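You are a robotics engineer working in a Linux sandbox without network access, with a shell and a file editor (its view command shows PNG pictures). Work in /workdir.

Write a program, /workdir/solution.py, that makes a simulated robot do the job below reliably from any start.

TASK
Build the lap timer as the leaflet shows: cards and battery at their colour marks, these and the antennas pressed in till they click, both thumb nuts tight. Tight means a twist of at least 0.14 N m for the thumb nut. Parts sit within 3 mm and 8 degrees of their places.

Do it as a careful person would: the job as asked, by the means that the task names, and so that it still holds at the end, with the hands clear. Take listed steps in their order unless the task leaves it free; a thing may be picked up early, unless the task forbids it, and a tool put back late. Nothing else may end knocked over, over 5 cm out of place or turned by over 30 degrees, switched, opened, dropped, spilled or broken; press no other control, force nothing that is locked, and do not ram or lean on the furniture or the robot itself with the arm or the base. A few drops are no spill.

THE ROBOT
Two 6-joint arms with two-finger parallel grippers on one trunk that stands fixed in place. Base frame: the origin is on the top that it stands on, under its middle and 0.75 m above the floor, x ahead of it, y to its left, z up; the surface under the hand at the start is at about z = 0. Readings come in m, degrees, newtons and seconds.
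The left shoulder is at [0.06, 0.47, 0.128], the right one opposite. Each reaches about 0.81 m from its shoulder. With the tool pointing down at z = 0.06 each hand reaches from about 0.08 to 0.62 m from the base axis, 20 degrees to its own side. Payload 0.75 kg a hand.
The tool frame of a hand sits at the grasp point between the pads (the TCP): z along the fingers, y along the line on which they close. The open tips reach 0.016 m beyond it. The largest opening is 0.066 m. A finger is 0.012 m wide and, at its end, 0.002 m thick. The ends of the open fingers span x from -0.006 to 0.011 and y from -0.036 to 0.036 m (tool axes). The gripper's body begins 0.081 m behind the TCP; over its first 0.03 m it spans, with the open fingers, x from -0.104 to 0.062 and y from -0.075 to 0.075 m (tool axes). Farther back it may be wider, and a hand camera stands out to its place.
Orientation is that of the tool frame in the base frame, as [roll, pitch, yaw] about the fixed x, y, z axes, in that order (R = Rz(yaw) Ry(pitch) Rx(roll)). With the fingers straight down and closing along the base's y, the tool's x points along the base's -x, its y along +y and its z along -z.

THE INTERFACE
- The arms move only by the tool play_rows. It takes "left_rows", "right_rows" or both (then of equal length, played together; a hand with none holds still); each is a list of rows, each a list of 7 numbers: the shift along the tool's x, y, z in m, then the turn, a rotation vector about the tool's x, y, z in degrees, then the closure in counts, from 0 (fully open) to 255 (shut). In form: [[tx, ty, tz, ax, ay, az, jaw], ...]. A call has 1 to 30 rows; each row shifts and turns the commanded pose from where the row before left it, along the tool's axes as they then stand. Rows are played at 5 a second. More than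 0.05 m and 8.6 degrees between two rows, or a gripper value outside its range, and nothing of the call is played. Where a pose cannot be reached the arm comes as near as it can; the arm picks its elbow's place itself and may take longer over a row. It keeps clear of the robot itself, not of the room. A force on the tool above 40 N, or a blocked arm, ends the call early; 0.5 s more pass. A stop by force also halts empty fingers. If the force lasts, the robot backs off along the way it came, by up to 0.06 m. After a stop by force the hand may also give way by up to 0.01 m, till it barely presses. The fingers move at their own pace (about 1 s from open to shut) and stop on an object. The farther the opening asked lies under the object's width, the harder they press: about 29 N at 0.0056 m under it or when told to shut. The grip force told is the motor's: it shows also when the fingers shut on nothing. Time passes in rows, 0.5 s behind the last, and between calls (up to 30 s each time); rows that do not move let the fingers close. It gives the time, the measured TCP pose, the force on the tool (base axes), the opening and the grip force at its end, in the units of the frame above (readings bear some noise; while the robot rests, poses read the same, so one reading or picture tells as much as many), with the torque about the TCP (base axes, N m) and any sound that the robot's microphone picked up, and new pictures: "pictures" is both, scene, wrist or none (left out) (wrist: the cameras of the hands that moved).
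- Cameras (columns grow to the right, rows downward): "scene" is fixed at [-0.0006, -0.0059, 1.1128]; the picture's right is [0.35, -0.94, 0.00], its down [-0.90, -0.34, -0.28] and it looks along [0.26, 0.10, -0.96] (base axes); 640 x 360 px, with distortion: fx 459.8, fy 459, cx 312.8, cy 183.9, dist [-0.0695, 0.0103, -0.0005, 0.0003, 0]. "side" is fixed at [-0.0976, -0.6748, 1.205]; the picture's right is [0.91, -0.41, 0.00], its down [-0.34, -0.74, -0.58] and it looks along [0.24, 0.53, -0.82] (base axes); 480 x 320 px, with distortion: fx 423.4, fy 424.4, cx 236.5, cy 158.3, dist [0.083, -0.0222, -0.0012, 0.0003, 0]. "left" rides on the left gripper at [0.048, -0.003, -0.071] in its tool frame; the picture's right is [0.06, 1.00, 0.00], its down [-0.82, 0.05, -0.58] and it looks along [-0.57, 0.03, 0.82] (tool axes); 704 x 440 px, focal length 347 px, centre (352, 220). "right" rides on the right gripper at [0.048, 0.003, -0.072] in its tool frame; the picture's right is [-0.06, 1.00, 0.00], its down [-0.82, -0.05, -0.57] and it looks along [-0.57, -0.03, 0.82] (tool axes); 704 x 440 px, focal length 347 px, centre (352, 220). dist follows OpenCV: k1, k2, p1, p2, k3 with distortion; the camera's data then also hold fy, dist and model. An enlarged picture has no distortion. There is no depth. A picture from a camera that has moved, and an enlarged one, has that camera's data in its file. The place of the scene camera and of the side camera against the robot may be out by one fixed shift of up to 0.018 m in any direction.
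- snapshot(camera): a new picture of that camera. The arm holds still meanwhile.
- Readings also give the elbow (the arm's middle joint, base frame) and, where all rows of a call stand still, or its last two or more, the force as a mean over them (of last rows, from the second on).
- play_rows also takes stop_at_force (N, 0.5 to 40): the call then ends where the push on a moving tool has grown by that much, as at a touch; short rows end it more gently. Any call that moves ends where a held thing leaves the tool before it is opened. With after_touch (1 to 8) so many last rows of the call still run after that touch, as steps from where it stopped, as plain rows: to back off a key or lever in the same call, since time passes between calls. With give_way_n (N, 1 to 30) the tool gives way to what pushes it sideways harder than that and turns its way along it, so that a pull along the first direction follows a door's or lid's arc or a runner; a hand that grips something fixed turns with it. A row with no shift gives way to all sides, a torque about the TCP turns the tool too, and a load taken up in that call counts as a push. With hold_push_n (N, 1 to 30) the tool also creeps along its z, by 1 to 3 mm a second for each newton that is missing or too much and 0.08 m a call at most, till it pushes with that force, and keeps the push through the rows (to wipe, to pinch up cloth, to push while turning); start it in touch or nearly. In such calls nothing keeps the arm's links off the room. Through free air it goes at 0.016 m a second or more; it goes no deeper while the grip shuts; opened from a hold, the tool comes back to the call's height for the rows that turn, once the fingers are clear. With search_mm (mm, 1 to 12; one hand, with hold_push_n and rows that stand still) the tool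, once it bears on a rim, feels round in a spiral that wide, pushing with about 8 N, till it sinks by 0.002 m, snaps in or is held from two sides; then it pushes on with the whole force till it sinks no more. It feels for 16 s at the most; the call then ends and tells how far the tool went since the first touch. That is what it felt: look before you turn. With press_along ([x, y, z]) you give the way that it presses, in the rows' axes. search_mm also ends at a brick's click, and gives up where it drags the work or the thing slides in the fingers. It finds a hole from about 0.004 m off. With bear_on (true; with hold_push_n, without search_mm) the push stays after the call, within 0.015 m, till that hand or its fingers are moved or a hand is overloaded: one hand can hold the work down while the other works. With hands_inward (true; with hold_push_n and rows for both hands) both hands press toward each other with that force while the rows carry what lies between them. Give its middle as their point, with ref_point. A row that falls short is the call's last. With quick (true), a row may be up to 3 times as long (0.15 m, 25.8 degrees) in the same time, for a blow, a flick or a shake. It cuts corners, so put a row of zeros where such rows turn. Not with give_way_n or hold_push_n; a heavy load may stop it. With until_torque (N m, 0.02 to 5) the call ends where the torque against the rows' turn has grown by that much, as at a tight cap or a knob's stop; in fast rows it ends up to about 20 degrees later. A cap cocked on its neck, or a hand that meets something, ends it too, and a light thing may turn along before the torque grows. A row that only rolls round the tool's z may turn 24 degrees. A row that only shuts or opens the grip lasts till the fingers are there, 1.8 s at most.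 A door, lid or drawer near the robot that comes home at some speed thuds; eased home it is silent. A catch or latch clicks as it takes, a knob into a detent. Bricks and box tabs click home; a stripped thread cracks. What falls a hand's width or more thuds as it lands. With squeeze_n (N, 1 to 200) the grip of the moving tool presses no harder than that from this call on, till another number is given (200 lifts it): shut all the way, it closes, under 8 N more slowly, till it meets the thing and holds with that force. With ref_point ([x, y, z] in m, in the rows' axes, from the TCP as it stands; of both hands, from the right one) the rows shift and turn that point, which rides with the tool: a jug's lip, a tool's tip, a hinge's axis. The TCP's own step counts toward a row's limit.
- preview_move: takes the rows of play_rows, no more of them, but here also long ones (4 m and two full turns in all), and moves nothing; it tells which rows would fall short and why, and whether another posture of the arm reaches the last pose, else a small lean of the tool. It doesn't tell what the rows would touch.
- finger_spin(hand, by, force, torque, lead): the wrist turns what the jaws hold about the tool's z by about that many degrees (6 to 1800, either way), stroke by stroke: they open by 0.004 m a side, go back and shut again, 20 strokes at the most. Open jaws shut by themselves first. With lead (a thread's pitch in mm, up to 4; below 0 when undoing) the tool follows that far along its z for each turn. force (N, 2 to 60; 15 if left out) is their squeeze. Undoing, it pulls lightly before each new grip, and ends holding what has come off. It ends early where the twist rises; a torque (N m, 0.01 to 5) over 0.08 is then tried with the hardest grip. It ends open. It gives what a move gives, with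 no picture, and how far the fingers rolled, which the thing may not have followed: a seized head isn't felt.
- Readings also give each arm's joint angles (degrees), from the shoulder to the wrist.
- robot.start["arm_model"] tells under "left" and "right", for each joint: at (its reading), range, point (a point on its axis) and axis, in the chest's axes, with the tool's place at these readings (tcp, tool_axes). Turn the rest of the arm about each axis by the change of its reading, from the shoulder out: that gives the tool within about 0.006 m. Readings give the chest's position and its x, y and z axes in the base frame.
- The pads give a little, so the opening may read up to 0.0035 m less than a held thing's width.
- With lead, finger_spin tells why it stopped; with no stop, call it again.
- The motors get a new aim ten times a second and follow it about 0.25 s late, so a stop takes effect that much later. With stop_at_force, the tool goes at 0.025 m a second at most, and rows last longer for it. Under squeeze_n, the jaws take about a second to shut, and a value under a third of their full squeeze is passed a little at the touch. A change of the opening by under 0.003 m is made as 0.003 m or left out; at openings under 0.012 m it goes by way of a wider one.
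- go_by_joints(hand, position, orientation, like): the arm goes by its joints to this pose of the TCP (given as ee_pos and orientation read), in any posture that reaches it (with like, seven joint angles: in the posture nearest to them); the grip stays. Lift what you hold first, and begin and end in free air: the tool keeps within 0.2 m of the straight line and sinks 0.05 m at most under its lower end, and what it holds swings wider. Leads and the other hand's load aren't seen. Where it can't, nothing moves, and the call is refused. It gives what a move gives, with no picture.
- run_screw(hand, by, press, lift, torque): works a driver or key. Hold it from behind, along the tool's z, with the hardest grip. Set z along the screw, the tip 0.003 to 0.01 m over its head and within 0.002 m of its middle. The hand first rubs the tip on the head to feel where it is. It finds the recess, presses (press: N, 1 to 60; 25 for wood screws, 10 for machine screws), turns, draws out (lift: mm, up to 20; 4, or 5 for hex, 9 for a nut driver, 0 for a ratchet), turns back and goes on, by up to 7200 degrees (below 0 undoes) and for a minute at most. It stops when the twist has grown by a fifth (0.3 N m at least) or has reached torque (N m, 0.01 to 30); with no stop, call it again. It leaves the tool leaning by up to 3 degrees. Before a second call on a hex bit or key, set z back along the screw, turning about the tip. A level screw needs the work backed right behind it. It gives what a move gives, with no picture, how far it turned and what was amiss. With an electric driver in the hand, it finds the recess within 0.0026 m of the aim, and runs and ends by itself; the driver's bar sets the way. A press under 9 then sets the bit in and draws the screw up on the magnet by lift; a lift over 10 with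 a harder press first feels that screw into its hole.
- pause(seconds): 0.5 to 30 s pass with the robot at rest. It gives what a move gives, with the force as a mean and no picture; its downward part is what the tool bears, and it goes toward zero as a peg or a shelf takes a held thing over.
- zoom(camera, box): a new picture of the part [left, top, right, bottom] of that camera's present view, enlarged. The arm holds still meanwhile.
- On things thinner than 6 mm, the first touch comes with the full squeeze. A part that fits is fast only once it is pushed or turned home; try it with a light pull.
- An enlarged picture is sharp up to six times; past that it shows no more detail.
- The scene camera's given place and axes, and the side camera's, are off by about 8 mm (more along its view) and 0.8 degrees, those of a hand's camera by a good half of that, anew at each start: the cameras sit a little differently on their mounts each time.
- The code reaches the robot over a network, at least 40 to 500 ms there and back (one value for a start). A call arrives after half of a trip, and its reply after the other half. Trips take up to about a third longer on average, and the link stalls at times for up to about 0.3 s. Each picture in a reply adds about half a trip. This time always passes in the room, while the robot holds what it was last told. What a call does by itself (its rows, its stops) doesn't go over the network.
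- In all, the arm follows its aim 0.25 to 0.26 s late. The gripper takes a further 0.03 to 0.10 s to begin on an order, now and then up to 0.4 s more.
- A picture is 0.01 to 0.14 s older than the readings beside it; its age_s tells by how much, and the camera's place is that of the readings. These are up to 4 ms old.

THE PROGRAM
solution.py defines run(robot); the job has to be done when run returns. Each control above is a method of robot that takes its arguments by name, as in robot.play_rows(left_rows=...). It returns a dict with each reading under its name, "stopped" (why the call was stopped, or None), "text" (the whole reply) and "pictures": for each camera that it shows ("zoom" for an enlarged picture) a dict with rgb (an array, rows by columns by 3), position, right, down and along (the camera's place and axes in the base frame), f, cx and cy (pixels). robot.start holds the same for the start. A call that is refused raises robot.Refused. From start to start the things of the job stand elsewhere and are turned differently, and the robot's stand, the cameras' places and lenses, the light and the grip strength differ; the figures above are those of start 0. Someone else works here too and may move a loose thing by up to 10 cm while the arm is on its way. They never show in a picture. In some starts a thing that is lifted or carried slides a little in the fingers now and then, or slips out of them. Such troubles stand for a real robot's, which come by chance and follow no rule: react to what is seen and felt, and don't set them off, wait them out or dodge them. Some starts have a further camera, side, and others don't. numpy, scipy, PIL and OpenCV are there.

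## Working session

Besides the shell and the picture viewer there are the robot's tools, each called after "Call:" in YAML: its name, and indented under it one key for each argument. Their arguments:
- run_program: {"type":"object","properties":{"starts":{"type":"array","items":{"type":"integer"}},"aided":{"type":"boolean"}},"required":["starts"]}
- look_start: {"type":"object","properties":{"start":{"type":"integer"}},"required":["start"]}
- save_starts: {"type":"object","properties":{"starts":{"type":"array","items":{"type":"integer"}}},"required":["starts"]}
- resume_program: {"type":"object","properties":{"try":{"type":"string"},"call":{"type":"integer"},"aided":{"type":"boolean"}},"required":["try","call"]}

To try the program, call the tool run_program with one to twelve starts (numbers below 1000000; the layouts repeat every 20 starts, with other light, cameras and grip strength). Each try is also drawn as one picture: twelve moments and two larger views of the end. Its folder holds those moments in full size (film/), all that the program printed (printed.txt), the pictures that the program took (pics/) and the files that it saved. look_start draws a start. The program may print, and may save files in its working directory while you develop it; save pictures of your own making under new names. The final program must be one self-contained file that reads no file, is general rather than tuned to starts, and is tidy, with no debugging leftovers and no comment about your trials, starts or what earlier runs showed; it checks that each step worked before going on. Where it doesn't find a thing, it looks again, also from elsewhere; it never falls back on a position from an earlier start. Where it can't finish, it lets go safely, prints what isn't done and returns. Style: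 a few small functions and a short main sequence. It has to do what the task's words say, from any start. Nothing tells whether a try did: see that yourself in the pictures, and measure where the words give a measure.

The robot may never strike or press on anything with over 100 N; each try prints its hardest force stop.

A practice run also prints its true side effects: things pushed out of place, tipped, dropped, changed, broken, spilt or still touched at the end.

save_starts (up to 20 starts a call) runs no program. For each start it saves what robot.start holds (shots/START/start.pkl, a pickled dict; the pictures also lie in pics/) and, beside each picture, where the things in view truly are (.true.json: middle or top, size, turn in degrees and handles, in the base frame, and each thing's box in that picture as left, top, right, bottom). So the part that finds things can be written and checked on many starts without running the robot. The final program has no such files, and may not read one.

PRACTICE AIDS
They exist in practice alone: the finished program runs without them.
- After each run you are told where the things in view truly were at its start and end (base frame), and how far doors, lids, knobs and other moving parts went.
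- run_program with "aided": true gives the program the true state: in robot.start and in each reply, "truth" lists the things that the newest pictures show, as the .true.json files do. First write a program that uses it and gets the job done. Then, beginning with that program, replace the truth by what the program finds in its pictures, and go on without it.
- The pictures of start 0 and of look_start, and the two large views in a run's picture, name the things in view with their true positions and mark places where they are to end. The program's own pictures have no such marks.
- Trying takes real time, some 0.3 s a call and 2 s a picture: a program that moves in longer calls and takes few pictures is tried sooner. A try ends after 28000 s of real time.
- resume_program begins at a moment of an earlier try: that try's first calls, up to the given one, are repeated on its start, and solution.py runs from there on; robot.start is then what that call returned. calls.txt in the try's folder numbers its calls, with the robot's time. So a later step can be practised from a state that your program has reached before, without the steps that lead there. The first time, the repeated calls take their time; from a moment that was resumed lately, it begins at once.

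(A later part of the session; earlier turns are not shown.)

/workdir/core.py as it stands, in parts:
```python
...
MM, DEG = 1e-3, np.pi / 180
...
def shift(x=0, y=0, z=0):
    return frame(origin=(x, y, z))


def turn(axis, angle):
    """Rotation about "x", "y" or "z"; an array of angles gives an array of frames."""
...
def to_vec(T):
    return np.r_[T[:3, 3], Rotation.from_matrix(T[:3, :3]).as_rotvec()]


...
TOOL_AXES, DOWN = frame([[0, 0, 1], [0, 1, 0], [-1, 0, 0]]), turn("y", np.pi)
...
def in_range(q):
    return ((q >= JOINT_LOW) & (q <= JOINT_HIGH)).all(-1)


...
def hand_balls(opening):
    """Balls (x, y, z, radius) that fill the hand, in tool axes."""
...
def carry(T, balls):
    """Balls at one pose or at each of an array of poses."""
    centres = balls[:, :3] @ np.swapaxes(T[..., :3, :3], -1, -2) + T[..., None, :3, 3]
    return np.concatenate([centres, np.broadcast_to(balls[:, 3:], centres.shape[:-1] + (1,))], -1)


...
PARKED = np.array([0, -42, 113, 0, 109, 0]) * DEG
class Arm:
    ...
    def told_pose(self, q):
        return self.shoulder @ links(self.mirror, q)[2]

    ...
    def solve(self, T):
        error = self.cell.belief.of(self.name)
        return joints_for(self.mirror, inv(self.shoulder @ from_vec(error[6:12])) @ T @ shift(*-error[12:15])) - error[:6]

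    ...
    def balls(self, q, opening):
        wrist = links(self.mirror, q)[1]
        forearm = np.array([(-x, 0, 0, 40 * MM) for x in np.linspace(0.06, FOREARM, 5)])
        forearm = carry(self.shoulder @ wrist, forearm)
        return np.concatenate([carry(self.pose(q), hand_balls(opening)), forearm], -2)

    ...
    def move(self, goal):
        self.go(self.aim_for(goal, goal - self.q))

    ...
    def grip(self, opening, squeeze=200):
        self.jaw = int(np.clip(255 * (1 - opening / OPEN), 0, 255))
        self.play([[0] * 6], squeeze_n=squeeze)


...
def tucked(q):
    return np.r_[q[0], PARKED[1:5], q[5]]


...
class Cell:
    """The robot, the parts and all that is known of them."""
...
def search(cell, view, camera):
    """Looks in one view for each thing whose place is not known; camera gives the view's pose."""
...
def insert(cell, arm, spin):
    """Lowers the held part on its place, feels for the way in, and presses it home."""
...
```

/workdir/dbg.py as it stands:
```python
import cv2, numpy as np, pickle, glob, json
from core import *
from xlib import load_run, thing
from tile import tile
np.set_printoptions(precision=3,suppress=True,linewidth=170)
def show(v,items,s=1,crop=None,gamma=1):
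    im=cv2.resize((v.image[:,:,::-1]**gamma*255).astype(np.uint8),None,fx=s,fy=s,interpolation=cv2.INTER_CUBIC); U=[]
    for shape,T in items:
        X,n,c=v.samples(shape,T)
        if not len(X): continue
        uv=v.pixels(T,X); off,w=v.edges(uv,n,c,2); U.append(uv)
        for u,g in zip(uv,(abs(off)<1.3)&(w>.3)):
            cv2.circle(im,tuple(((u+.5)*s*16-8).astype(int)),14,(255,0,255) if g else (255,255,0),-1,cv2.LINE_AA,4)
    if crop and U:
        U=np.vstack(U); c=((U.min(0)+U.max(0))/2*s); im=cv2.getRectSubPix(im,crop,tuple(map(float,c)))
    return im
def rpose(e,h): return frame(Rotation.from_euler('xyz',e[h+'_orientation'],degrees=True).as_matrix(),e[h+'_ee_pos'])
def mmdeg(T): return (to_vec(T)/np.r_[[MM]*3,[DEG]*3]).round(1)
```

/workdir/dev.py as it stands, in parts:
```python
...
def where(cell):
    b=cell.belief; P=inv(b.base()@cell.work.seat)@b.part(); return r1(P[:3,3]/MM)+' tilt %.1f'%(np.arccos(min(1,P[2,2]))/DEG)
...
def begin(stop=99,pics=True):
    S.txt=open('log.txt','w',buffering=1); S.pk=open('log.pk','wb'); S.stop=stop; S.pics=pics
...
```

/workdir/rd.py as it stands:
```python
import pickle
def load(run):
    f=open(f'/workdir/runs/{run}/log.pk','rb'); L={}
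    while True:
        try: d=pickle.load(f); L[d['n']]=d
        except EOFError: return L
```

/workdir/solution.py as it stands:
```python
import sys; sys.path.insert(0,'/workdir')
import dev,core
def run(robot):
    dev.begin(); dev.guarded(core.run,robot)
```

```bash
cd /workdir && cat offline.py t5.py && python3 - <<'E'
import json,glob
for k in range(20):
    t=json.load(open(glob.glob(f'shots/{k}/pics/*scene.true.json')[0]))
    t=t if isinstance(t,list) else t.get('things',t)
    print(k,[ (x['name'][:5],[round(1000*c) for c in x['centre'][:2]]) for x in t if x['name'] in('thumb nut','timer base')])
E
```

```text
from core import *
import pickle,json,glob,time
np.set_printoptions(precision=2,suppress=True,linewidth=170)
class Fake:
    Refused=RuntimeError
    def __init__(s,k): s.start=pickle.load(open(f'/workdir/shots/{k}/start.pkl','rb'))
def things(k):
    th={}
    for f in glob.glob(f'/workdir/shots/{k}/pics/*.true.json'):
        for t in json.load(open(f))['things']: th[(t['name'],tuple(t['centre']))]=t
    return list(th.values())
class Tiles:
    Refused=RuntimeError
    def __init__(s,d,k):
        s.start=pickle.load(open(f'/workdir/shots/{k}/start.pkl','rb')); s.files=sorted(glob.glob(d+'/pics/*zoom*.png'))
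    def zoom(s,**kw):
        f=s.files.pop(0); return dict(pictures=dict(zoom=dict(json.load(open(f[:-4]+'.json')),rgb=cv2.imread(f)[:,:,::-1].copy())))
def mosaic(k):
    d=glob.glob(f'/workdir/runs/01[56]_start{100+k}')[0]
    w,tr=pickle.load(open(d+'/mosaic.pk','rb'))
    return overview(Cell(Tiles(d,k))),list({(t['name'],tuple(np.round(t['centre'],2))):t for t in tr}.values())
def parked(k):
    cell=Cell(Fake(k))
    for a in cell.arms: a.q=PARKED
    return cell
"""cache surveyed cells"""
from offline import *
import sys,core
for k in map(int,sys.argv[1:]):
    v,tr=mosaic(k); cell=parked(k); t0=time.time()
    core.overview=lambda c:v
    b=[t for t in tr if t['name']=='timer base'][0]
    survey(cell)
    d=[b['centre'][0]-cell.belief.of('base')[0],b['centre'][1]-cell.belief.of('base')[1]]
    cell.belief.restart('base',[*b['centre'][:2],b['yaw']*DEG],BASE_CREEP*0)
    cell.belief.learn(v,BASE,lambda:inv(v.told_pose@from_vec(cell.belief.of('scene')))@cell.belief.base())
    survey(cell); out=[]
    for th in cell.parts:
        c=apply(th.pose,(th.low+th.high)/2); nm=th.name.split()[-1] if 'card' in th.name else th.name.rstrip(' 1234')
        out.append(min([norm(c-t['centre']) for t in tr if nm in t['name'] and 'holder' not in t['name']]+[9])/MM)
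    print(k,f'{time.time()-t0:.0f}s',np.array(d)/MM,np.round(out),flush=True)
    cell.robot=None; pickle.dump(cell,open(f'v/cell{k}.pk','wb'))
0 [('timer', [346, 20]), ('thumb', [401, -190]), ('thumb', [124, -289])]
1 [('timer', [346, -80]), ('thumb', [223, -143]), ('thumb', [212, -239])]
2 [('timer', [287, -29]), ('thumb', [239, -239]), ('thumb', [316, -358])]
3 [('timer', [227, 52]), ('thumb', [265, -119]), ('thumb', [124, -131])]
4 [('timer', [312, -144]), ('thumb', [272, -312]), ('thumb', [237, -366])]
5 [('timer', [256, -35]), ('thumb', [197, -139]), ('thumb', [108, -193])]
6 [('timer', [290, -59]), ('thumb', [105, -110]), ('thumb', [172, -203])]
7 [('timer', [237, -27]), ('thumb', [130, -264])]
8 [('timer', [222, 26]), ('thumb', [222, -131]), ('thumb', [234, -179])]
9 [('timer', [296, -130]), ('thumb', [133, -148]), ('thumb', [155, -377])]
10 [('timer', [212, -84]), ('thumb', [228, -222]), ('thumb', [37, -318])]
11 [('timer', [329, -44]), ('thumb', [305, -181]), ('thumb', [405, -394])]
12 [('timer', [206, -163]), ('thumb', [246, -328]), ('thumb', [158, -391])]
13 [('timer', [201, 6]), ('thumb', [163, -284]), ('thumb', [54, -201])]
14 [('timer', [145, -150]), ('thumb', [241, -232]), ('thumb', [278, -162])]
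15 [('timer', [304, -68]), ('thumb', [219, -190]), ('thumb', [178, -309])]
16 [('timer', [286, -36]), ('thumb', [201, -272]), ('thumb', [162, -335])]
17 [('timer', [300, 50]), ('thumb', [234, -165]), ('thumb', [131, -169])]
18 [('timer', [327, -66]), ('thumb', [231, -166]), ('thumb', [118, -261])]
19 [('timer', [321, -101]), ('thumb', [263, -282]), ('thumb', [168, -401])]
```

```bash
cd /workdir && python3 - <<'E'
from core import *
from rd import load
np.set_printoptions(precision=1,suppress=True,linewidth=190)
for run,a,b in(('028_start209',712,737),('028_start209',750,758),('028_start209',771,777),('028_start219',427,441),('028_start219',464,476)):
    L=load(run); print(run)
    for n in range(a,b):
        d=L[n]
        if 'right_ee_pos' not in d: continue
        kw=d['kw']
        R=Rotation.from_euler('xyz',d['right_orientation'],degrees=True).as_matrix()
        print(n,d['call'][:4],np.array(d['right_ee_pos'])*1e3,np.delete(d['right_joint angles'],2),'x',R[:,0].round(1),'z',R[:,2].round(1),'F',d['right_contact_force'],'aim',np.array(kw.get('position',[0]))*1e3)
L=load('028_start209'); print(L[730]['text']); print(L[757]['text'])
E
```

```text
028_start209
712 play [272.9 -23.5  92.2] [  66.3   31.9   69.6   -4.4   81.  -120.5] x [1.  0.1 0. ] z [ 0.1 -0.1 -1. ] F [0.5, -0.3, -3.9] aim [0.]
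713 go_b [273.3 -23.3 126.1] [  66.3   31.    64.6   -4.5   87.1 -120.5] x [1.  0.1 0. ] z [ 0.1 -0.1 -1. ] F [-0.2, -0.6, -4.0] aim [274.3 -20.4 148.3]
714 go_b [ 237.7 -190.6  167.5] [ 62.8   1.3 101.   -8.8  86.4 -76.1] x [ 0.8 -0.6  0.2] z [ 0.1 -0.2 -1. ] F [2.4, 6.8, 2.3] aim [ 238.7 -193.1  175. ]
715 go_b [ 170.3 -369.7  134.9] [ 59.1 -29.1 137.6 -12.5  85.7 -31.9] x [ 0.1 -0.9  0.3] z [ 0.1 -0.3 -0.9] F [1.7, 3.9, 1.5] aim [ 171.3 -371.3  135.7]
716 go_b [ 169.9 -370.8   75.2] [ 59.  -22.3 145.6 -13.2  72.1 -29.5] x [ 0.1 -0.9  0.3] z [ 0.1 -0.3 -0.9] F [0.8, 0.6, 2.4] aim [ 170.2 -370.5   74.7]
717 play [ 169.8 -370.5   74.5] [ 59.  -22.2 145.7 -13.2  71.9 -29.5] x [ 0.1 -0.9  0.3] z [ 0.1 -0.3 -0.9] F [0.7, 0.6, 3.2] aim [0.]
718 go_b [ 166.2 -371.4   73.7] [ 59.4 -23.3 146.4 -12.6  71.6 -28.7] x [ 0.1 -0.9  0.3] z [ 0.1 -0.3 -0.9] F [3.5, 3.4, 0.5] aim [ 165.4 -370.1   75. ]
719 go_b [ 165.8 -371.1   73.5] [ 59.5 -23.3 146.5 -12.5  71.5 -28.7] x [ 0.1 -0.9  0.3] z [ 0.1 -0.3 -0.9] F [3.3, 2.7, 0.3] aim [ 165.4 -370.1   75. ]
720 play [ 166.1 -369.8   68.7] [ 59.5 -22.8 147.1 -12.5  69.9 -28.6] x [ 0.1 -1.   0.3] z [ 0.1 -0.3 -1. ] F [-0.6, 0.8, 2.7] aim [0.]
721 go_b [ 165.9 -371.4   74.2] [ 59.5 -23.4 146.4 -12.5  71.8 -28.7] x [ 0.1 -0.9  0.3] z [ 0.1 -0.3 -0.9] F [-0.6, 0.0, -3.9] aim [ 169.4 -366.8   79.3]
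722 go_b [ 165.9 -371.4   74.6] [ 59.5 -23.4 146.3 -12.5  71.9 -28.8] x [ 0.1 -0.9  0.3] z [ 0.1 -0.3 -0.9] F [-0.9, 0.3, -4.7] aim [ 169.4 -366.8   79.3]
723 play [ 169.5 -370.4   60.6] [ 59.1 -21.  147.7 -13.4  67.7 -28.4] x [ 0.1 -0.9  0.3] z [ 0.1 -0.3 -0.9] F [0.2, 2.3, 2.1] aim [0.]
724 play [ 169.5 -370.5   60.4] [ 59.1 -21.  147.7 -13.4  67.7 -28.4] x [ 0.1 -0.9  0.3] z [ 0.1 -0.3 -0.9] F [0.1, 1.9, 3.1] aim [0.]
725 play [ 168.1 -369.8   60. ] [ 58.8 -21.1 147.8 -12.6  67.5 -29.2] x [ 0.1 -0.9  0.3] z [ 0.1 -0.3 -1. ] F [1.0, 3.0, -1.0] aim [0.]
726 play [ 168.1 -369.8   60.5] [ 58.8 -21.3 147.8 -12.6  67.5 -29.3] x [ 0.1 -1.   0.3] z [ 0.1 -0.3 -1. ] F [1.2, 2.5, -0.6] aim [0.]
727 play [ 168.  -369.9   60.5] [ 58.8 -21.3 147.8 -12.6  67.5 -29.3] x [ 0.1 -1.   0.3] z [ 0.1 -0.3 -1. ] F [0.9, 1.9, -0.1] aim [0.]
728 play [ 169.1 -368.9   58.4] [ 58.8 -20.9 148.  -12.9  66.7 -29.3] x [ 0.1 -1.   0.3] z [ 0.1 -0.3 -1. ] F [0.9, 1.1, 3.0] aim [0.]
729 play [ 167.7 -366.4   82.6] [ 59.8 -23.8 144.8 -12.4  73.3 -29.5] x [ 0.1 -0.9  0.3] z [ 0.1 -0.3 -1. ] F [0.3, -0.9, -4.6] aim [0.]
730 play [ 167.7 -366.1   82.8] [ 59.8 -23.9 144.7 -12.4  73.4 -29.5] x [ 0.1 -0.9  0.3] z [ 0.1 -0.3 -1. ] F [0.0, -0.8, -3.7] aim [0.]
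731 play [ 167.9 -365.6   83.2] [ 59.8 -23.9 144.6 -12.4  73.4 -29.5] x [ 0.1 -0.9  0.3] z [ 0.1 -0.3 -1. ] F [1.0, -1.2, -3.6] aim [0.]
732 play [ 168.2 -369.2   59.8] [ 59.2 -21.4 148.1 -13.   67.1 -28.9] x [ 0.1 -1.   0.3] z [ 0.1 -0.3 -1. ] F [0.2, 0.8, 2.8] aim [0.]
733 play [ 166.9 -364.9   86.7] [ 60.4 -24.5 144.3 -12.4  74.2 -29.5] x [ 0.1 -0.9  0.3] z [ 0.1 -0.3 -1. ] F [0.7, -2.6, -4.3] aim [0.]
734 play [ 167.1 -364.4   87.1] [ 60.4 -24.6 144.2 -12.4  74.2 -29.5] x [ 0.1 -0.9  0.3] z [ 0.1 -0.3 -1. ] F [0.7, -0.9, -3.4] aim [0.]
735 play [ 167.4 -364.3   87.3] [ 60.5 -24.6 144.2 -12.4  74.2 -29.5] x [ 0.1 -1.   0.3] z [ 0.1 -0.3 -1. ] F [1.2, -0.7, -2.8] aim [0.]
736 play [ 168.5 -370.9   60. ] [ 59.1 -21.3 148.  -13.2  67.5 -28.7] x [ 0.1 -0.9  0.3] z [ 0.1 -0.3 -0.9] F [-0.4, -0.6, 1.3] aim [0.]
028_start209
751 play [ 185.3 -469.9  293.5] [ -0.1 -42.7 112.4   0.1 109.2   0.3] x [-1.  0. -0.] z [ 0.  0. -1.] F [-1.4, 0.7, -1.4] aim [0.]
752 go_b [ 209.1 -401.   177. ] [ 40.  -29.  129.  -12.5  92.8 -16.2] x [-0.5 -0.8  0.3] z [-0.  -0.3 -1. ] F [1.2, 0.2, 2.9] aim [ 209.3 -400.3  177.1]
753 go_b [ 163.  -357.8   74.6] [ 79.7 -15.5 145.6 -24.7  76.4 -33.1] x [ 0.5 -0.7  0.6] z [ 0.3 -0.5 -0.8] F [0.7, 2.0, 3.1] aim [ 162.5 -357.8   74.3]
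754 play [ 163.  -357.8   74.4] [ 79.9 -15.4 145.7 -24.9  76.4 -33.1] x [ 0.5 -0.7  0.6] z [ 0.3 -0.5 -0.8] F [1.2, 0.9, 3.2] aim [0.]
755 go_b [ 161.9 -357.4   74.2] [ 80.7 -16.7 146.5 -25.2  75.6 -33.7] x [ 0.5 -0.7  0.6] z [ 0.3 -0.4 -0.8] F [5.1, 8.2, 0.8] aim [ 159.3 -360.4   74.2]
756 go_b [ 161.9 -357.5   74.2] [ 80.8 -16.8 146.6 -25.2  75.5 -33.7] x [ 0.5 -0.7  0.6] z [ 0.3 -0.4 -0.8] F [5.2, 8.5, 0.6] aim [ 159.3 -360.4   74.2]
757 go_b [ 162.3 -356.7   72.5] [ 80.8 -16.6 146.8 -25.5  74.8 -33.6] x [ 0.5 -0.7  0.6] z [ 0.4 -0.4 -0.8] F [1.3, 2.2, -4.9] aim [ 166.6 -365.1   45.7]
028_start209
772 play [ 185.7 -470.5  293.1] [ -0.2 -42.6 112.4   0.  109.3   0.2] x [-1.  0. -0.] z [ 0. -0. -1.] F [0.5, -2.2, -1.2] aim [0.]
773 go_b [ 170.2 -384.7  178.6] [ 44.  -41.3 134.2  -4.4  89.4  41.6] x [-1. -0. -0.] z [ 0.  -0.1 -1. ] F [1.7, 0.0, 2.9] aim [ 170.1 -384.1  178.7]
774 play [ 170. -383.   84.] [ 44.6 -35.6 149.9  -4.7  67.9  42.5] x [-1.  -0.1 -0. ] z [ 0.  -0.1 -1. ] F [2.6, -0.6, 4.1] aim [0.]
775 play [ 169.9 -383.1   83.7] [ 44.6 -35.5 150.   -4.7  67.9  42.5] x [-1.  -0.1 -0. ] z [ 0.  -0.1 -1. ] F [1.2, 0.2, 4.1] aim [0.]
776 go_b [ 170.1 -382.8   83.3] [ 44.7 -35.4 150.   -4.7  67.7  42.5] x [-1.  -0.1 -0. ] z [ 0.  -0.1 -1. ] F [-0.3, -2.2, -0.3] aim [ 167.2 -388.5   72.9]
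028_start219
427 play [313.1 -86.8  86.4] [  56.4   24.3   83.3    0.5   73.7 -140.1] x [ 1.   0.3 -0. ] z [-0. -0. -1.] F [0.8, 1.0, -4.0] aim [0.]
428 play [313.5 -86.2  87.7] [  56.3   24.2   83.2    0.4   73.5 -140.1] x [ 1.   0.3 -0. ] z [-0. -0. -1.] F [1.9, 3.1, -2.9] aim [0.]
429 go_b [ 267.2 -243.7  101.6] [ 48.8   0.7 114.5  -2.1  72.8 -78.4] x [ 0.6 -0.8  0.1] z [-0.1 -0.1 -1. ] F [4.1, 5.3, 0.2] aim [ 269.2 -244.7  108.9]
430 go_b [ 174.  -389.8   72.9] [ 41.3 -23.  145.7  -4.6  72.4 -16.5] x [-0.5 -0.8  0.3] z [-0.1 -0.2 -1. ] F [4.0, 3.2, 0.3] aim [ 175.  -390.7   74.7]
431 play [ 173.8 -390.1   72.8] [ 41.3 -23.1 145.8  -4.6  72.3 -16.5] x [-0.5 -0.8  0.3] z [-0.1 -0.2 -1. ] F [2.6, 3.4, 0.1] aim [0.]
432 play [ 172.4 -393.    71.4] [ 40.  -23.5 146.4  -4.   72.1 -16.7] x [-0.5 -0.8  0.3] z [-0.2 -0.2 -1. ] F [2.2, 4.1, 0.0] aim [0.]
433 play [ 171.3 -391.5   72.5] [ 40.7 -24.1 146.5  -4.   72.1 -16.8] x [-0.5 -0.8  0.3] z [-0.1 -0.2 -1. ] F [4.1, 0.6, 0.5] aim [0.]
434 play [ 172.9 -392.4   53. ] [ 40.7 -20.6 148.5  -4.7  67.  -16.3] x [-0.5 -0.8  0.3] z [-0.1 -0.2 -1. ] F [0.5, -0.3, 2.5] aim [0.]
435 go_b [ 171.4 -392.9   71.6] [ 40.2 -24.2 146.8  -4.   71.9 -17.1] x [-0.5 -0.8  0.3] z [-0.1 -0.2 -1. ] F [-2.1, 0.6, -3.2] aim [ 175.5 -390.1   76.8]
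436 play [ 171.6 -394.7   70.5] [ 39.5 -23.5 146.6  -4.   72.1 -17.1] x [-0.5 -0.8  0.3] z [-0.2 -0.2 -1. ] F [-3.7, -1.0, 0.5] aim [0.]
437 play [ 171.9 -394.4   70.2] [ 39.5 -23.4 146.6  -4.   72.  -17.1] x [-0.5 -0.8  0.3] z [-0.2 -0.2 -1. ] F [1.7, -0.4, -0.1] aim [0.]
438 play [ 173.7 -393.1   63. ] [ 39.6 -22.2 147.3  -4.   69.6 -17.1] x [-0.5 -0.8  0.3] z [-0.2 -0.2 -1. ] F [0.3, -0.5, 3.5] aim [0.]
439 play [ 173.6 -393.2   62.9] [ 39.6 -22.2 147.3  -4.   69.6 -17.1] x [-0.5 -0.8  0.3] z [-0.2 -0.2 -1. ] F [0.5, 0.0, 2.8] aim [0.]
440 play [ 172.9 -392.7   62.7] [ 39.8 -22.1 147.4  -4.   69.7 -16.8] x [-0.5 -0.8  0.3] z [-0.2 -0.2 -1. ] F [2.4, -0.4, -0.7] aim [0.]
028_start219
465 play [ 186.  -470.2  293.5] [ -0.3 -42.5 112.3   0.1 109.3   0.1] x [-1.  0. -0.] z [ 0.  0. -1.] F [1.5, -1.7, 0.4] aim [0.]
466 play [ 190.  -410.9   77. ] [  2.4 -14.8 142.7  15.9  79.   24.1] x [-0.8  0.4  0.5] z [-0.4  0.2 -0.9] F [0.0, -2.2, 2.9] aim [0.]
467 play [ 189.8 -410.9   77. ] [  2.4 -14.8 142.7  15.9  79.   24.1] x [-0.8  0.4  0.5] z [-0.4  0.2 -0.9] F [0.4, -1.8, 2.5] aim [0.]
468 play [ 189.3 -410.8   76.4] [  2.4 -14.7 142.7  15.9  79.   24.2] x [-0.8  0.4  0.5] z [-0.4  0.3 -0.9] F [0.9, -1.2, 1.8] aim [0.]
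469 play [ 189.2 -410.8   75.9] [  2.4 -14.6 142.8  15.9  78.9  24.2] x [-0.8  0.4  0.5] z [-0.4  0.2 -0.9] F [0.8, 0.7, 2.1] aim [0.]
470 play [ 188.9 -410.8   75.9] [  2.4 -14.6 142.8  15.9  78.9  24.2] x [-0.8  0.4  0.5] z [-0.4  0.3 -0.9] F [-0.1, -0.4, 2.5] aim [0.]
471 play [ 188.8 -407.9   62.6] [  2.8 -12.7 144.3  16.8  75.3  23.6] x [-0.8  0.4  0.5] z [-0.4  0.3 -0.9] F [-0.2, -0.4, 2.2] aim [0.]
472 play [ 187.8 -412.7   88.1] [  1.8 -16.6 141.8  15.6  82.   24.5] x [-0.8  0.4  0.5] z [-0.4  0.3 -0.9] F [-0.1, 1.6, -4.4] aim [0.]
473 play [ 189.  -413.4   86.9] [  1.7 -16.1 141.6  15.4  81.8  24.8] x [-0.8  0.4  0.5] z [-0.4  0.2 -0.9] F [-3.3, -0.5, 1.0] aim [0.]
474 play [ 189.3 -413.4   86.9] [  1.7 -16.1 141.6  15.4  81.8  24.8] x [-0.8  0.4  0.5] z [-0.4  0.2 -0.9] F [-1.9, 0.3, 0.2] aim [0.]
475 play [ 189.8 -410.1   70.2] [  2.1 -13.7 143.4  16.4  77.4  24.1] x [-0.8  0.4  0.5] z [-0.4  0.3 -0.9] F [0.9, -1.3, 2.7] aim [0.]
time: 1102.7
left_ee_pos: [0.1841, 0.4711, 0.2891]
left_orientation: [-179.9, 0.2, -179.8]
left_contact_force: [0.6, 0.2, -0.5]
left_mean force: [0.14, 0.13, 0.17]
left_torque: [-0.02, 0.0, 0.03]
left_gripper_width: 0.066
left_grip_force: 0.0
left_joint angles: [-0.8, -42.7, 0.0, 113.3, 0.1, 109.3, -0.6]
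left_elbow: [-0.1001, 0.468, 0.389]
right_ee_pos: [0.1677, -0.3661, 0.0828]
right_orientation: [-177.8, -17.9, -86.0]
right_contact_force: [0.0, -0.8, -3.7]
right_mean force: [0.83, -1.04, -4.0]
right_torque: [0.05, -0.1, -0.06]
right_gripper_width: 0.0364
right_grip_force: 0.1
right_joint angles: [59.8, -23.9, 0.0, 144.7, -12.4, 73.4, -29.5]
right_elbow: [0.0261, -0.5277, 0.4261]
right joints allow a turn about the tool's z of: [200.0, -140.0]
chest position: [-0.0002, -0.0, 0.1278]
chest axes: [[1.0, 0.0, 0.0], [0.0, 1.0, 0.0], [0.0, 0.0, 1.0]]
time: 1160.2
left_ee_pos: [0.1841, 0.4711, 0.2891]
left_orientation: [-179.9, 0.2, -179.8]
left_contact_force: [0.1, -0.3, 0.3]
left_torque: [0.01, -0.01, 0.02]
left_gripper_width: 0.066
left_grip_force: 0.1
left_joint angles: [-0.8, -42.7, 0.0, 113.3, 0.1, 109.3, -0.6]
left_elbow: [-0.1001, 0.468, 0.389]
right_ee_pos: [0.1623, -0.3567, 0.0725]
right_orientation: [-178.0, -33.4, -53.9]
right_contact_force: [1.3, 2.2, -4.9]
right_torque: [0.11, -0.02, 0.0]
right_gripper_width: 0.036
right_grip_force: 0.0
right_joint angles: [80.8, -16.6, 0.0, 146.8, -25.5, 74.8, -33.6]
right_elbow: [0.0551, -0.498, 0.4329]
chest position: [-0.0002, -0.0, 0.1278]
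chest axes: [[1.0, 0.0, 0.0], [0.0, 1.0, 0.0], [0.0, 0.0, 1.0]]
stops so far: 1
stopped (right hand): the arm was blocked (hand on the robot's body); the commanded pose is now the measured one
```

```bash
cd /workdir && ls runs/028_start209 runs/028_start209/film | head -40; grep -n "found no way\|refus" runs/028_start209/calls.txt | head -5; python3 - <<'E'
import pickle
s=pickle.load(open('/workdir/shots/9/start.pkl','rb'))
print(s['arm_model']['right'])
E
```

```text
runs/028_start209:
calls.txt
ck_0.pk
ck_1.pk
ck_2.pk
ck_3.pk
ck_4.pk
ck_5.pk
ck_6.pk
ck_7.pk
ck_n6.pk
d0013_over.jpg
d0014_fingers.jpg
d0017_base.jpg
d0020_base.jpg
d0023_base.jpg
d0027_base.jpg
d0030_base.jpg
d0033_fingers.jpg
d0036_base.jpg
d0039_base.jpg
d0043_base.jpg
d0047_base.jpg
d0050_base.jpg
d0061_over.jpg
d0065_part.jpg
d0070_part.jpg
d0081_base.jpg
d0081_part.jpg
d0094_over.jpg
d0098_base.jpg
d0098_part.jpg
d0125_part.jpg
d0130_part.jpg
d0141_base.jpg
d0141_part.jpg
d0162_base.jpg
d0162_part.jpg
d0174_base.jpg
d0174_part.jpg
{'at': [35.6, -13.34, 0.0, 83.32, 0.01, 111.0, 35.6], 'range': [[-175.0, 175.0], [-104.0, 70.0], [0.0, 0.0], [2.0, 178.0], [-175.0, 175.0], [-105.0, 126.0], [-175.0, 175.0]], 'point': [[0.06, -0.47, -0.048], [0.06, -0.47, 0.0], [0.06, -0.47, 0.0], [0.0508, -0.4766, 0.3057], [0.2036, -0.3672, 0.3742], [0.28, -0.3125, 0.4084], [0.2786, -0.3135, 0.3037]], 'axis': [[0.0, 0.0, 1.0], [-0.5821, 0.8131, 0.0], [0.0, 0.0, 0.0], [-0.5821, 0.8131, 0.0], [0.7639, 0.5469, 0.3424], [-0.5822, 0.8131, 0.0001], [-0.0139, -0.0098, -0.9999]], 'slides': [False, False, False, False, False, False, False], 'tcp': [0.2773, -0.3144, 0.2087], 'tool_axes': [[-0.9999, 0.0008, 0.0131], [0.0007, 1.0, -0.0098], [-0.0131, -0.0098, -0.9999]]}
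```

```bash
cd /workdir
cat > x29.py <<'E'
import sys; sys.path.insert(0,'/workdir')
import dev,core,pickle
from core import *
def run(robot):
    dev.begin(); cell=Cell(robot)
    for arm in cell.arms:
        arm.move(tucked(arm.q)); arm.move(PARKED)
    arm=cell.arms[1]
    arm.move(arm.solve(arm.shoulder@turn('z',40*DEG)@shift(0.25,0,0.05)@DOWN))
    arm.grip(36*MM)
    rng=np.random.default_rng(0); out=[]
    while len(out)<700:
        r,h,z,yaw,tilt=rng.uniform([.1,-10*DEG,.015,-np.pi,-45*DEG],[.22,110*DEG,.09,np.pi,45*DEG])
        T=shift(.06,-.47)@turn('z',h)@shift(r,0,z)@turn('z',yaw)@turn('y',np.pi+tilt)
        q=arm.solve(T)
        if not in_range(q) or arm.balls(q,36*MM)[:,2].__sub__(arm.balls(q,36*MM)[:,3]).min()<-.005: continue
        poses=arm.told_pose(np.linspace(arm.aim,q,5))
        rows=[(to_vec(inv(a)@b)/[1,1,1,DEG,DEG,DEG]).tolist()+[arm.jaw] for a,b in zip(poses,poses[1:])]
        try: rep=robot.preview_move(right_rows=rows)
        except robot.Refused as e: rep=dict(text='REF '+str(e))
        out.append((q,T,{k:v for k,v in rep.items() if k not in('pictures','truth')}))
    pickle.dump(out,open('prev.pk','wb'))
E
cp x29.py solution.py
```

```text
(no output)
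```

Call:
run_program:
  starts: [209]
  aided: true

```text
start 209: the program ran to its end; ended at 220 s after 706 calls; force stops 0; side effects: none; picture: runs/029_start209/film.png
truly, at the start (base frame, m): timer base middle [0.296, -0.13, 0.031], turned -90.0 degrees; timer cover middle [0.054, 0.194, 0.02], turned -70.0 degrees; receiver card middle [0.26, 0.162, 0.026], turned -171.0 degrees; receiver card middle [0.248, 0.237, 0.025], turned -171.0 degrees; receiver card middle [0.266, 0.125, 0.026], turned -171.0 degrees; receiver card middle [0.254, 0.2, 0.025], turned -171.0 degrees; timer battery middle [0.17, -0.014, 0.011], turned 37.0 degrees; thumb nut middle [0.133, -0.148, 0.007], turned 21.0 degrees; thumb nut middle [0.155, -0.377, 0.007], turned -102.0 degrees; antenna middle [0.297, -0.327, 0.043], turned -166.0 degrees; antenna middle [0.308, -0.374, 0.043], turned -166.0 degrees; antenna middle [0.319, -0.421, 0.043], turned -166.0 degrees; antenna middle [0.331, -0.467, 0.043], turned -166.0 degrees; antenna holder middle [0.314, -0.397, 0.007], turned -76.0 degrees; cracked boom middle [0.218, 0.541, 0.024], turned -82.0 degrees; leaflet middle [0.533, -0.189, 0.133], turned -100.0 degrees
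truly, at the end (base frame, m): timer base middle [0.296, -0.13, 0.031], turned -90.0 degrees; timer cover middle [0.054, 0.194, 0.02], turned -70.0 degrees; receiver card middle [0.26, 0.162, 0.026], turned -171.0 degrees; receiver card middle [0.248, 0.237, 0.025], turned -171.0 degrees; receiver card middle [0.266, 0.125, 0.026], turned -171.0 degrees; receiver card middle [0.254, 0.2, 0.025], turned -171.0 degrees; timer battery middle [0.17, -0.014, 0.011], turned 37.0 degrees; thumb nut middle [0.133, -0.148, 0.007], turned 21.0 degrees; thumb nut middle [0.155, -0.377, 0.007], turned -102.0 degrees; antenna middle [0.297, -0.327, 0.043], turned -166.0 degrees; antenna middle [0.308, -0.374, 0.043], turned -166.0 degrees; antenna middle [0.319, -0.421, 0.043], turned -166.0 degrees; antenna middle [0.331, -0.467, 0.043], turned -166.0 degrees; antenna holder middle [0.314, -0.397, 0.007], turned -76.0 degrees; cracked boom middle [0.218, 0.541, 0.024], turned -82.0 degrees; leaflet middle [0.533, -0.189, 0.133], turned -100.0 degrees
```

```bash
cd /workdir && python3 - <<'E'
import pickle,re,collections
P=pickle.load(open('runs/029_start209/prev.pk','rb'))
print(P[0][2])
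c=collections.Counter(re.sub(r'[-\d.]+','#',p[2]['text'])[:400] for p in P)
for k,v in c.most_common(14): print(v,k)
E
```

```text
{'stopped': None, 'text': 'every row is in reach', 'every row is in reach': ''}
430 every row is in reach
156 right hand would fall short: row # (row #: the arm would meet the robot's body; short by # m and # degrees; no clear posture reaches the last pose from here)
95 right hand would fall short: row # (row #: the arm would meet the robot's body; short by # m and # degrees; no clear posture reaches the last pose from here; it does with the tool turned by [#, #, #] degrees about the base axes)
19 right hand would fall short: row #, # (row #: the arm would meet the robot's body; short by # m and # degrees; no clear posture reaches the last pose from here)
```

```bash
cd /workdir && cat > t8.py <<'E'
import pickle,re
from offline import *
from scipy.optimize import minimize,differential_evolution
P=pickle.load(open('runs/029_start209/prev.pk','rb'))
q=np.array([p[0] for p in P]); T=np.array([p[1] for p in P]); bad=np.array(['short' in p[2]['text'] for p in P])
short=np.array([float(re.search(r'short by ([\d.]+)',p[2]['text']).group(1)) if b else 0 for p,b in zip(P,bad)])
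S=shift(.06,-.47)
B=carry(inv(S)@T,hand_balls(.036))
def best(score):
    o=np.argsort(score); b=bad[o]; err=np.cumsum(~b)+(b.sum()-np.cumsum(b)); k=err.argmin()
    return err[k],score[o][k],score[~bad].min(),score[bad].max()
print('q3',best(-q[:,2]/DEG))
for H in (.05,.08,.1,.13,.16,.2,.25):
  for R in (0,.03,.06,.09):
    d=np.hypot((norm(B[...,:2],axis=-1)-R).clip(0),(B[...,2]-H).clip(0))-B[...,3]
    print(H,R,np.round(best(d.min(1)*1e3)),end=' ')
  print()
for hx,hy in((.065,.065),(.1,.1),(.08,.08)):
  for H in (.05,.08,.1,.13,.16,.2):
    d=norm((abs(B[...,:3])-[hx,hy,H]).clip(0),axis=-1)-B[...,3]; print(hx,H,np.round(best(d.min(1)*1e3)),end=' ')
  print()
for back in (0,.03,.05,.08,.1,.15,.2):
    p=(inv(S)@T@[0,0,-back,1])[:,:3]; print(back,np.round(best(norm(p[:,:2],axis=1)*1e3)))
E
python3 t8.py
```

```text
q3 (np.int64(155), np.float64(-153.0512016636384), np.float64(-164.66345026066736), np.float64(-137.55343629493433))
0.05 0 [ 71. 108.  78. 118.] 0.05 0.03 [56. 82. 56. 91.] 0.05 0.06 [39. 57. 38. 64.] 0.05 0.09 [34. 28. 15. 53.] 
0.08 0 [ 89.  96.  57. 116.] 0.08 0.03 [80. 68. 36. 86.] 0.08 0.06 [65. 42. 14. 56.] 0.08 0.09 [49. 18. -4. 26.] 
0.1 0 [ 95.  86.  43. 116.] 0.1 0.03 [96. 60. 21. 86.] 0.1 0.06 [88. 33.  1. 56.] 0.1 0.09 [ 61.   8. -20.  26.] 
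0.13 0 [102.  79.  28. 116.] 0.13 0.03 [98. 49.  1. 86.] 0.13 0.06 [ 98.  22. -20.  56.] 0.13 0.09 [ 98.  -8. -29.  26.] 
0.16 0 [110.  77.  16. 116.] 0.16 0.03 [108.  47. -11.  86.] 0.16 0.06 [106.  17. -29.  56.] 0.16 0.09 [102. -10. -29.  26.] 
0.2 0 [116.  77.  14. 116.] 0.2 0.03 [115.  47. -16.  86.] 0.2 0.06 [114.  17. -29.  56.] 0.2 0.09 [116. -13. -29.  26.] 
0.25 0 [119.  77.  14. 116.] 0.25 0.03 [119.  47. -16.  86.] 0.25 0.06 [119.  17. -29.  56.] 0.25 0.09 [122. -13. -46.  26.] 
0.065 0.05 [56. 39. 25. 56.] 0.065 0.08 [69. 26.  4. 44.] 0.065 0.1 [ 82.  17. -14.  42.] 0.065 0.13 [112.  12. -27.  42.] 0.065 0.16 [118.  -1. -29.  42.] 0.065 0.2 [118.  -5. -29.  42.] 
0.1 0.05 [66. 17. -6. 53.] 0.1 0.08 [ 68.  -1. -13.  23.] 0.1 0.1 [ 80.  -4. -27.   7.] 0.1 0.13 [118. -11. -29.   7.] 0.1 0.16 [140. -24. -29.   7.] 0.1 0.2 [147. -25. -48.   7.] 
0.08 0.05 [55. 32. 13. 53.] 0.08 0.08 [71. 18. -8. 29.] 0.08 0.1 [ 75.   6. -20.  27.] 0.08 0.13 [104.  -4. -29.  27.] 0.08 0.16 [122. -12. -29.  27.] 0.08 0.2 [122. -22. -36.  27.] 
0 [ 88. 146. 122. 211.]
0.03 [ 73. 150. 129. 198.]
0.05 [ 74. 151. 124. 191.]
0.08 [ 85. 151. 115. 180.]
0.1 [ 93. 155. 108. 192.]
0.15 [133. 155.  92. 225.]
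0.2 [166. 148.  78. 258.]
```

```bash
cd /workdir && cat >> t8.py <<'E'
print()
def model(p,B=B):
    hx,hy,H,R,H2,r=p
    a=norm((abs(B[...,:3])-[hx,hy,H]).clip(0),axis=-1)-B[...,3]-r
    b=np.hypot((norm(B[...,:2],axis=-1)-R).clip(0),(B[...,2]-H2).clip(0))-B[...,3]-r
    return np.minimum(a,b).min(1)
def loss(p):
    s=model(p)*1e3; return np.logaddexp(0,np.where(bad,s,-s)/2).sum()
r=differential_evolution(loss,[(0,.15),(0,.15),(0,.1),(0,.12),(0,.2),(0,.07)],maxiter=25,popsize=8,seed=0,tol=1e-3)
print(r.x*1e3,r.fun,np.round(best(model(r.x)*1e3)))
s=model(r.x)*1e3
for k in np.flatnonzero(np.where(bad,s>4,s<-4)): print(bad[k],s[k].round(),short[k],(inv(S)@T[k])[:3,3]*1e3,q[k]/DEG)
E
OMP_NUM_THREADS=1 python3 t8.py | tail -40
```

```text
q3 (np.int64(155), np.float64(-153.0512016636384), np.float64(-164.66345026066736), np.float64(-137.55343629493433))
0.05 0 [ 71. 108.  78. 118.] 0.05 0.03 [56. 82. 56. 91.] 0.05 0.06 [39. 57. 38. 64.] 0.05 0.09 [34. 28. 15. 53.] 
0.08 0 [ 89.  96.  57. 116.] 0.08 0.03 [80. 68. 36. 86.] 0.08 0.06 [65. 42. 14. 56.] 0.08 0.09 [49. 18. -4. 26.] 
0.1 0 [ 95.  86.  43. 116.] 0.1 0.03 [96. 60. 21. 86.] 0.1 0.06 [88. 33.  1. 56.] 0.1 0.09 [ 61.   8. -20.  26.] 
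0.13 0 [102.  79.  28. 116.] 0.13 0.03 [98. 49.  1. 86.] 0.13 0.06 [ 98.  22. -20.  56.] 0.13 0.09 [ 98.  -8. -29.  26.] 
0.16 0 [110.  77.  16. 116.] 0.16 0.03 [108.  47. -11.  86.] 0.16 0.06 [106.  17. -29.  56.] 0.16 0.09 [102. -10. -29.  26.] 
0.2 0 [116.  77.  14. 116.] 0.2 0.03 [115.  47. -16.  86.] 0.2 0.06 [114.  17. -29.  56.] 0.2 0.09 [116. -13. -29.  26.] 
0.25 0 [119.  77.  14. 116.] 0.25 0.03 [119.  47. -16.  86.] 0.25 0.06 [119.  17. -29.  56.] 0.25 0.09 [122. -13. -46.  26.] 
0.065 0.05 [56. 39. 25. 56.] 0.065 0.08 [69. 26.  4. 44.] 0.065 0.1 [ 82.  17. -14.  42.] 0.065 0.13 [112.  12. -27.  42.] 0.065 0.16 [118.  -1. -29.  42.] 0.065 0.2 [118.  -5. -29.  42.] 
0.1 0.05 [66. 17. -6. 53.] 0.1 0.08 [ 68.  -1. -13.  23.] 0.1 0.1 [ 80.  -4. -27.   7.] 0.1 0.13 [118. -11. -29.   7.] 0.1 0.16 [140. -24. -29.   7.] 0.1 0.2 [147. -25. -48.   7.] 
0.08 0.05 [55. 32. 13. 53.] 0.08 0.08 [71. 18. -8. 29.] 0.08 0.1 [ 75.   6. -20.  27.] 0.08 0.13 [104.  -4. -29.  27.] 0.08 0.16 [122. -12. -29.  27.] 0.08 0.2 [122. -22. -36.  27.] 
0 [ 88. 146. 122. 211.]
0.03 [ 73. 150. 129. 198.]
0.05 [ 74. 151. 124. 191.]
0.08 [ 85. 151. 115. 180.]
0.1 [ 93. 155. 108. 192.]
0.15 [133. 155.  92. 225.]
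0.2 [166. 148.  78. 258.]

[108.37  69.16  58.38 103.92  73.47   6.45] 88.62644463300884 [ 30.  -0. -13.  23.]
True 23.0 0.009 [172.57 -19.96  68.94] [-11.33 -46.64 161.29   6.08  42.64 165.86]
True 6.0 0.005 [146.94  -2.95  50.71] [  3.57 -36.56 157.83  -4.36  52.89  32.9 ]
False -4.0 0.0 [ 16.45 128.63  71.8 ] [  57.75  -14.82  144.99   16.2    79.22 -156.76]
False -5.0 0.0 [  7.93 128.81  78.02] [ 69.51 -17.1  143.62  11.04  79.94  18.96]
False -8.0 0.0 [208.04  28.68  22.11] [  11.26  -20.72  156.45   -7.22   29.86 -160.22]
False -4.0 0.0 [ 30.32 159.42  35.11] [ 43.28 -15.59 154.88  33.74  59.2   44.12]
True 6.0 0.007 [ 62.26 164.55  22.65] [104.4   -4.71 150.46 -35.78  60.12 146.07]
False -13.0 0.0 [ 66.56 147.57  16.12] [ 64.86 -22.4  157.53   1.03  42.27 -15.7 ]
False -5.0 0.0 [ 45.17 113.12  43.66] [ 73.08 -15.32 148.47  -3.16  69.3   -6.  ]
True 4.0 0.005 [176.42   4.54  24.22] [ -1.09 -25.81 158.4    3.66  38.24 163.46]
True 5.0 0.004 [122.09  65.6   89.82] [ 10.99 -23.36 143.84  12.14  78.38  28.99]
False -7.0 0.0 [155.71 -11.04  16.1 ] [ -7.71 -24.64 159.22   4.28  41.88 138.67]
```

```bash
cd /workdir && cat > t9.py <<'E'
import pickle,re
from offline import *
P=pickle.load(open('runs/029_start209/prev.pk','rb'))
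q=np.array([p[0] for p in P]); T=np.array([p[1] for p in P]); bad=np.array(['short' in p[2]['text'] for p in P])
S=shift(.06,-.47); L=inv(S)@T
r=norm(L[:,:2,3],axis=1); h=np.arctan2(L[:,1,3],L[:,0,3])
for k in np.argsort(r):
    if r[k]<.145 and L[k,2,3]<.034:
        R=(turn('z',-h[k])@L[k]); m=re.search(r'short by ([\d.]+)',P[k][2]['text'])
        print('BAD' if bad[k] else 'ok ',f'r{r[k]*1e3:.0f} h{h[k]/DEG:.0f} z{L[k,2,3]*1e3:.0f}','x',R[:3,0],'z',R[:3,2],(q[k]/DEG).round(),m and m.group(1))
E
python3 t9.py
```

```text
BAD r101 h108 z26 x [0.11 0.93 0.36] z [ 0.04  0.35 -0.93] [ 70. -31. 164.  21.  60.  47.] 0.004
BAD r103 h70 z32 x [-0.79 -0.41  0.45] z [-0.4  -0.21 -0.89] [ 83. -14. 152.  -7.  68. -11.] 0.023
BAD r105 h13 z22 x [-0.48  0.83  0.29] z [-0.14  0.25 -0.96] [ -8. -24. 160.  12.  58.  32.] 0.046
BAD r106 h17 z21 x [ 0.49  0.67 -0.56] z [-0.32 -0.45 -0.83] [ 44.  -7. 152. -16.  67. 164.] 0.054
BAD r107 h55 z32 x [-0.26 -0.84  0.48] z [-0.14 -0.46 -0.88] [ 89. -18. 156. -19.  66. -27.] 0.037
BAD r109 h54 z27 x [ 0.26 -0.69 -0.68] z [-0.24  0.64 -0.73] [  15.   -2.  151.   21.   71. -164.] 0.046
BAD r112 h27 z18 x [ 0.59  0.81 -0.04] z [-0.02 -0.03 -1.  ] [ 31. -33. 163.  -2.  51. 131.] 0.059
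BAD r114 h84 z32 x [0.45 0.88 0.11] z [ 0.05  0.1  -0.99] [ 73. -39. 163.   8.  54. 102.] 0.049
BAD r115 h55 z31 x [ 0.3  -0.91  0.3 ] z [ 0.09 -0.28 -0.96] [ 85. -35. 164. -20.  57. -66.] 0.05
BAD r115 h83 z17 x [ 0.25  0.92 -0.31] z [-0.08 -0.3  -0.95] [108. -22. 160. -17.  55. 141.] 0.043
BAD r116 h69 z31 x [ 0.15 -0.77 -0.62] z [-0.12  0.61 -0.78] [  28.   -9.  154.   24.   69. -158.] 0.05
BAD r117 h-5 z30 x [-0.02 -0.77  0.64] z [-0.02 -0.64 -0.77] [ 42.  -9. 156. -27.  68. -23.] 0.005
BAD r119 h46 z27 x [-0.93 -0.36 -0.07] z [ 0.06  0.02 -1.  ] [ 44. -38. 164.   2.  51. -25.] 0.03
BAD r120 h99 z26 x [-0.78 -0.63  0.03] z [-0.02 -0.02 -1.  ] [100. -32. 161.  -1.  52. -37.] 0.047
BAD r121 h37 z20 x [-0.12 -0.79 -0.6 ] z [ 0.09  0.6  -0.8 ] [ -13.  -11.  160.   31.   62. -153.] 0.01
BAD r121 h53 z28 x [-0.66  0.75  0.08] z [-0.05  0.06 -1.  ] [ 48. -30. 160.   4.  54.  41.] 0.041
BAD r122 h68 z23 x [ 0.23 -0.85 -0.48] z [-0.12  0.47 -0.88] [  35.  -14.  155.   22.   62. -152.] 0.042
BAD r123 h56 z31 x [-0.52 -0.51  0.68] z [-0.49 -0.48 -0.73] [ 79.   2. 144. -14.  76. -12.] 0.016
BAD r123 h26 z29 x [ 0.2  -0.92 -0.34] z [-0.07  0.33 -0.94] [   1.  -23.  157.   18.   59. -139.] 0.038
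BAD r123 h24 z26 x [-0.82 -0.57 -0.1 ] z [ 0.08  0.06 -1.  ] [ 18. -37. 164.   5.  49. -44.] 0.041
BAD r124 h102 z30 x [-0.92 -0.37  0.15] z [-0.14 -0.06 -0.99] [106. -25. 156.  -3.  57. -16.] 0.03
BAD r125 h63 z16 x [ 0.66  0.56 -0.51] z [-0.39 -0.33 -0.86] [ 81.  -4. 149. -12.  65. 166.] 0.003
ok  r125 h67 z23 x [ 0.7   0.48 -0.53] z [-0.44 -0.3  -0.85] [ 83.  -4. 147. -10.  68. 168.] None
BAD r125 h6 z24 x [ 0.83 -0.53 -0.15] z [-0.13  0.08 -0.99] [  -1.  -24.  157.    5.   55. -156.] 0.035
BAD r127 h70 z23 x [-0.69 -0.71  0.11] z [-0.08 -0.08 -0.99] [ 76. -26. 158.  -5.  53. -36.] 0.025
BAD r129 h75 z28 x [-0.28 -0.94 -0.17] z [ 0.05  0.17 -0.98] [ 59. -32. 161.  13.  52. -97.] 0.039
BAD r129 h97 z32 x [ 0.67  0.67 -0.33] z [-0.23 -0.23 -0.95] [111. -17. 152. -11.  62. 156.] 0.03
BAD r129 h64 z30 x [0.97 0.24 0.1 ] z [ 0.1   0.02 -1.  ] [ 61. -37. 163.   2.  49. 162.] 0.023
BAD r130 h42 z29 x [-0.36  0.81 -0.47] z [ 0.19 -0.43 -0.88] [ 84. -27. 163. -31.  58. 129.] 0.042
BAD r131 h105 z19 x [-0.81 -0.37  0.46] z [-0.42 -0.19 -0.89] [115.  -5. 147.  -7.  65. -10.] 0.004
BAD r131 h38 z33 x [-0.52  0.85  0.09] z [-0.05  0.08 -1.  ] [ 31. -29. 158.   5.  54.  49.] 0.034
BAD r131 h2 z29 x [-0.02  0.86  0.51] z [-0.01  0.51 -0.86] [-36. -15. 156.  27.  62.  34.] 0.027
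BAD r131 h53 z16 x [ 0.51 -0.75 -0.42] z [-0.24  0.35 -0.91] [  32.  -10.  152.   16.   60. -156.] 0.031
BAD r132 h104 z15 x [0.22 0.69 0.69] z [ 0.21  0.66 -0.72] [ 48.  -5. 160.  38.  61.  22.] 0.066
BAD r133 h103 z17 x [ 0.37  0.84 -0.39] z [-0.16 -0.36 -0.92] [126. -13. 154. -18.  58. 150.] 0.031
BAD r134 h87 z29 x [-0.71  0.66  0.25] z [-0.18  0.17 -0.97] [ 75. -19. 153.   9.  59.  27.] 0.011
BAD r135 h16 z19 x [ 0.33 -0.66  0.68] z [ 0.3  -0.61 -0.74] [ 75. -10. 163. -41.  60. -26.] 0.014
BAD r135 h43 z26 x [-0.83  0.55  0.11] z [-0.09  0.06 -0.99] [ 39. -24. 156.   4.  53.  27.] 0.023
BAD r136 h51 z19 x [-0.89  0.44  0.12] z [-0.11  0.05 -0.99] [ 47. -22. 156.   3.  52.  20.] 0.02
BAD r137 h97 z30 x [-0.34 -0.69 -0.64] z [ 0.29  0.58 -0.77] [  42.  -16.  163.   40.   62. -147.] 0.054
BAD r139 h100 z27 x [-0.06  0.97  0.23] z [-0.01  0.23 -0.97] [ 82. -25. 158.  15.  53.  59.] 0.037
BAD r139 h22 z29 x [-0.18  0.92  0.35] z [-0.07  0.35 -0.93] [ -2. -19. 155.  20.  58.  42.] 0.024
BAD r142 h12 z18 x [-0.37  0.68 -0.63] z [ 0.3  -0.56 -0.77] [ 66. -13. 164. -43.  57. 148.] 0.008
BAD r143 h108 z31 x [0.36 0.87 0.35] z [ 0.13  0.32 -0.94] [ 79. -28. 161.  26.  53.  66.] 0.041
BAD r143 h22 z24 x [-0.24  0.67  0.7 ] z [-0.24  0.66 -0.71] [-13.   3. 146.  25.  71.  18.] 0.004
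BAD r143 h107 z25 x [ 0.62 -0.78  0.08] z [ 0.05 -0.06 -1.  ] [ 112.  -29.  160.   -5.   47. -119.] 0.041
BAD r143 h110 z29 x [ 0.01 -0.99 -0.17] z [-0.    0.17 -0.99] [  97.  -26.  157.   12.   52. -112.] 0.029
BAD r144 h36 z33 x [-0.27  0.95 -0.13] z [ 0.03 -0.12 -0.99] [ 46. -29. 158.  -9.  51.  90.] 0.027
BAD r145 h47 z31 x [-0.56  0.71 -0.42] z [ 0.26 -0.33 -0.91] [ 82. -32. 164. -33.  51. 109.] 0.031
```

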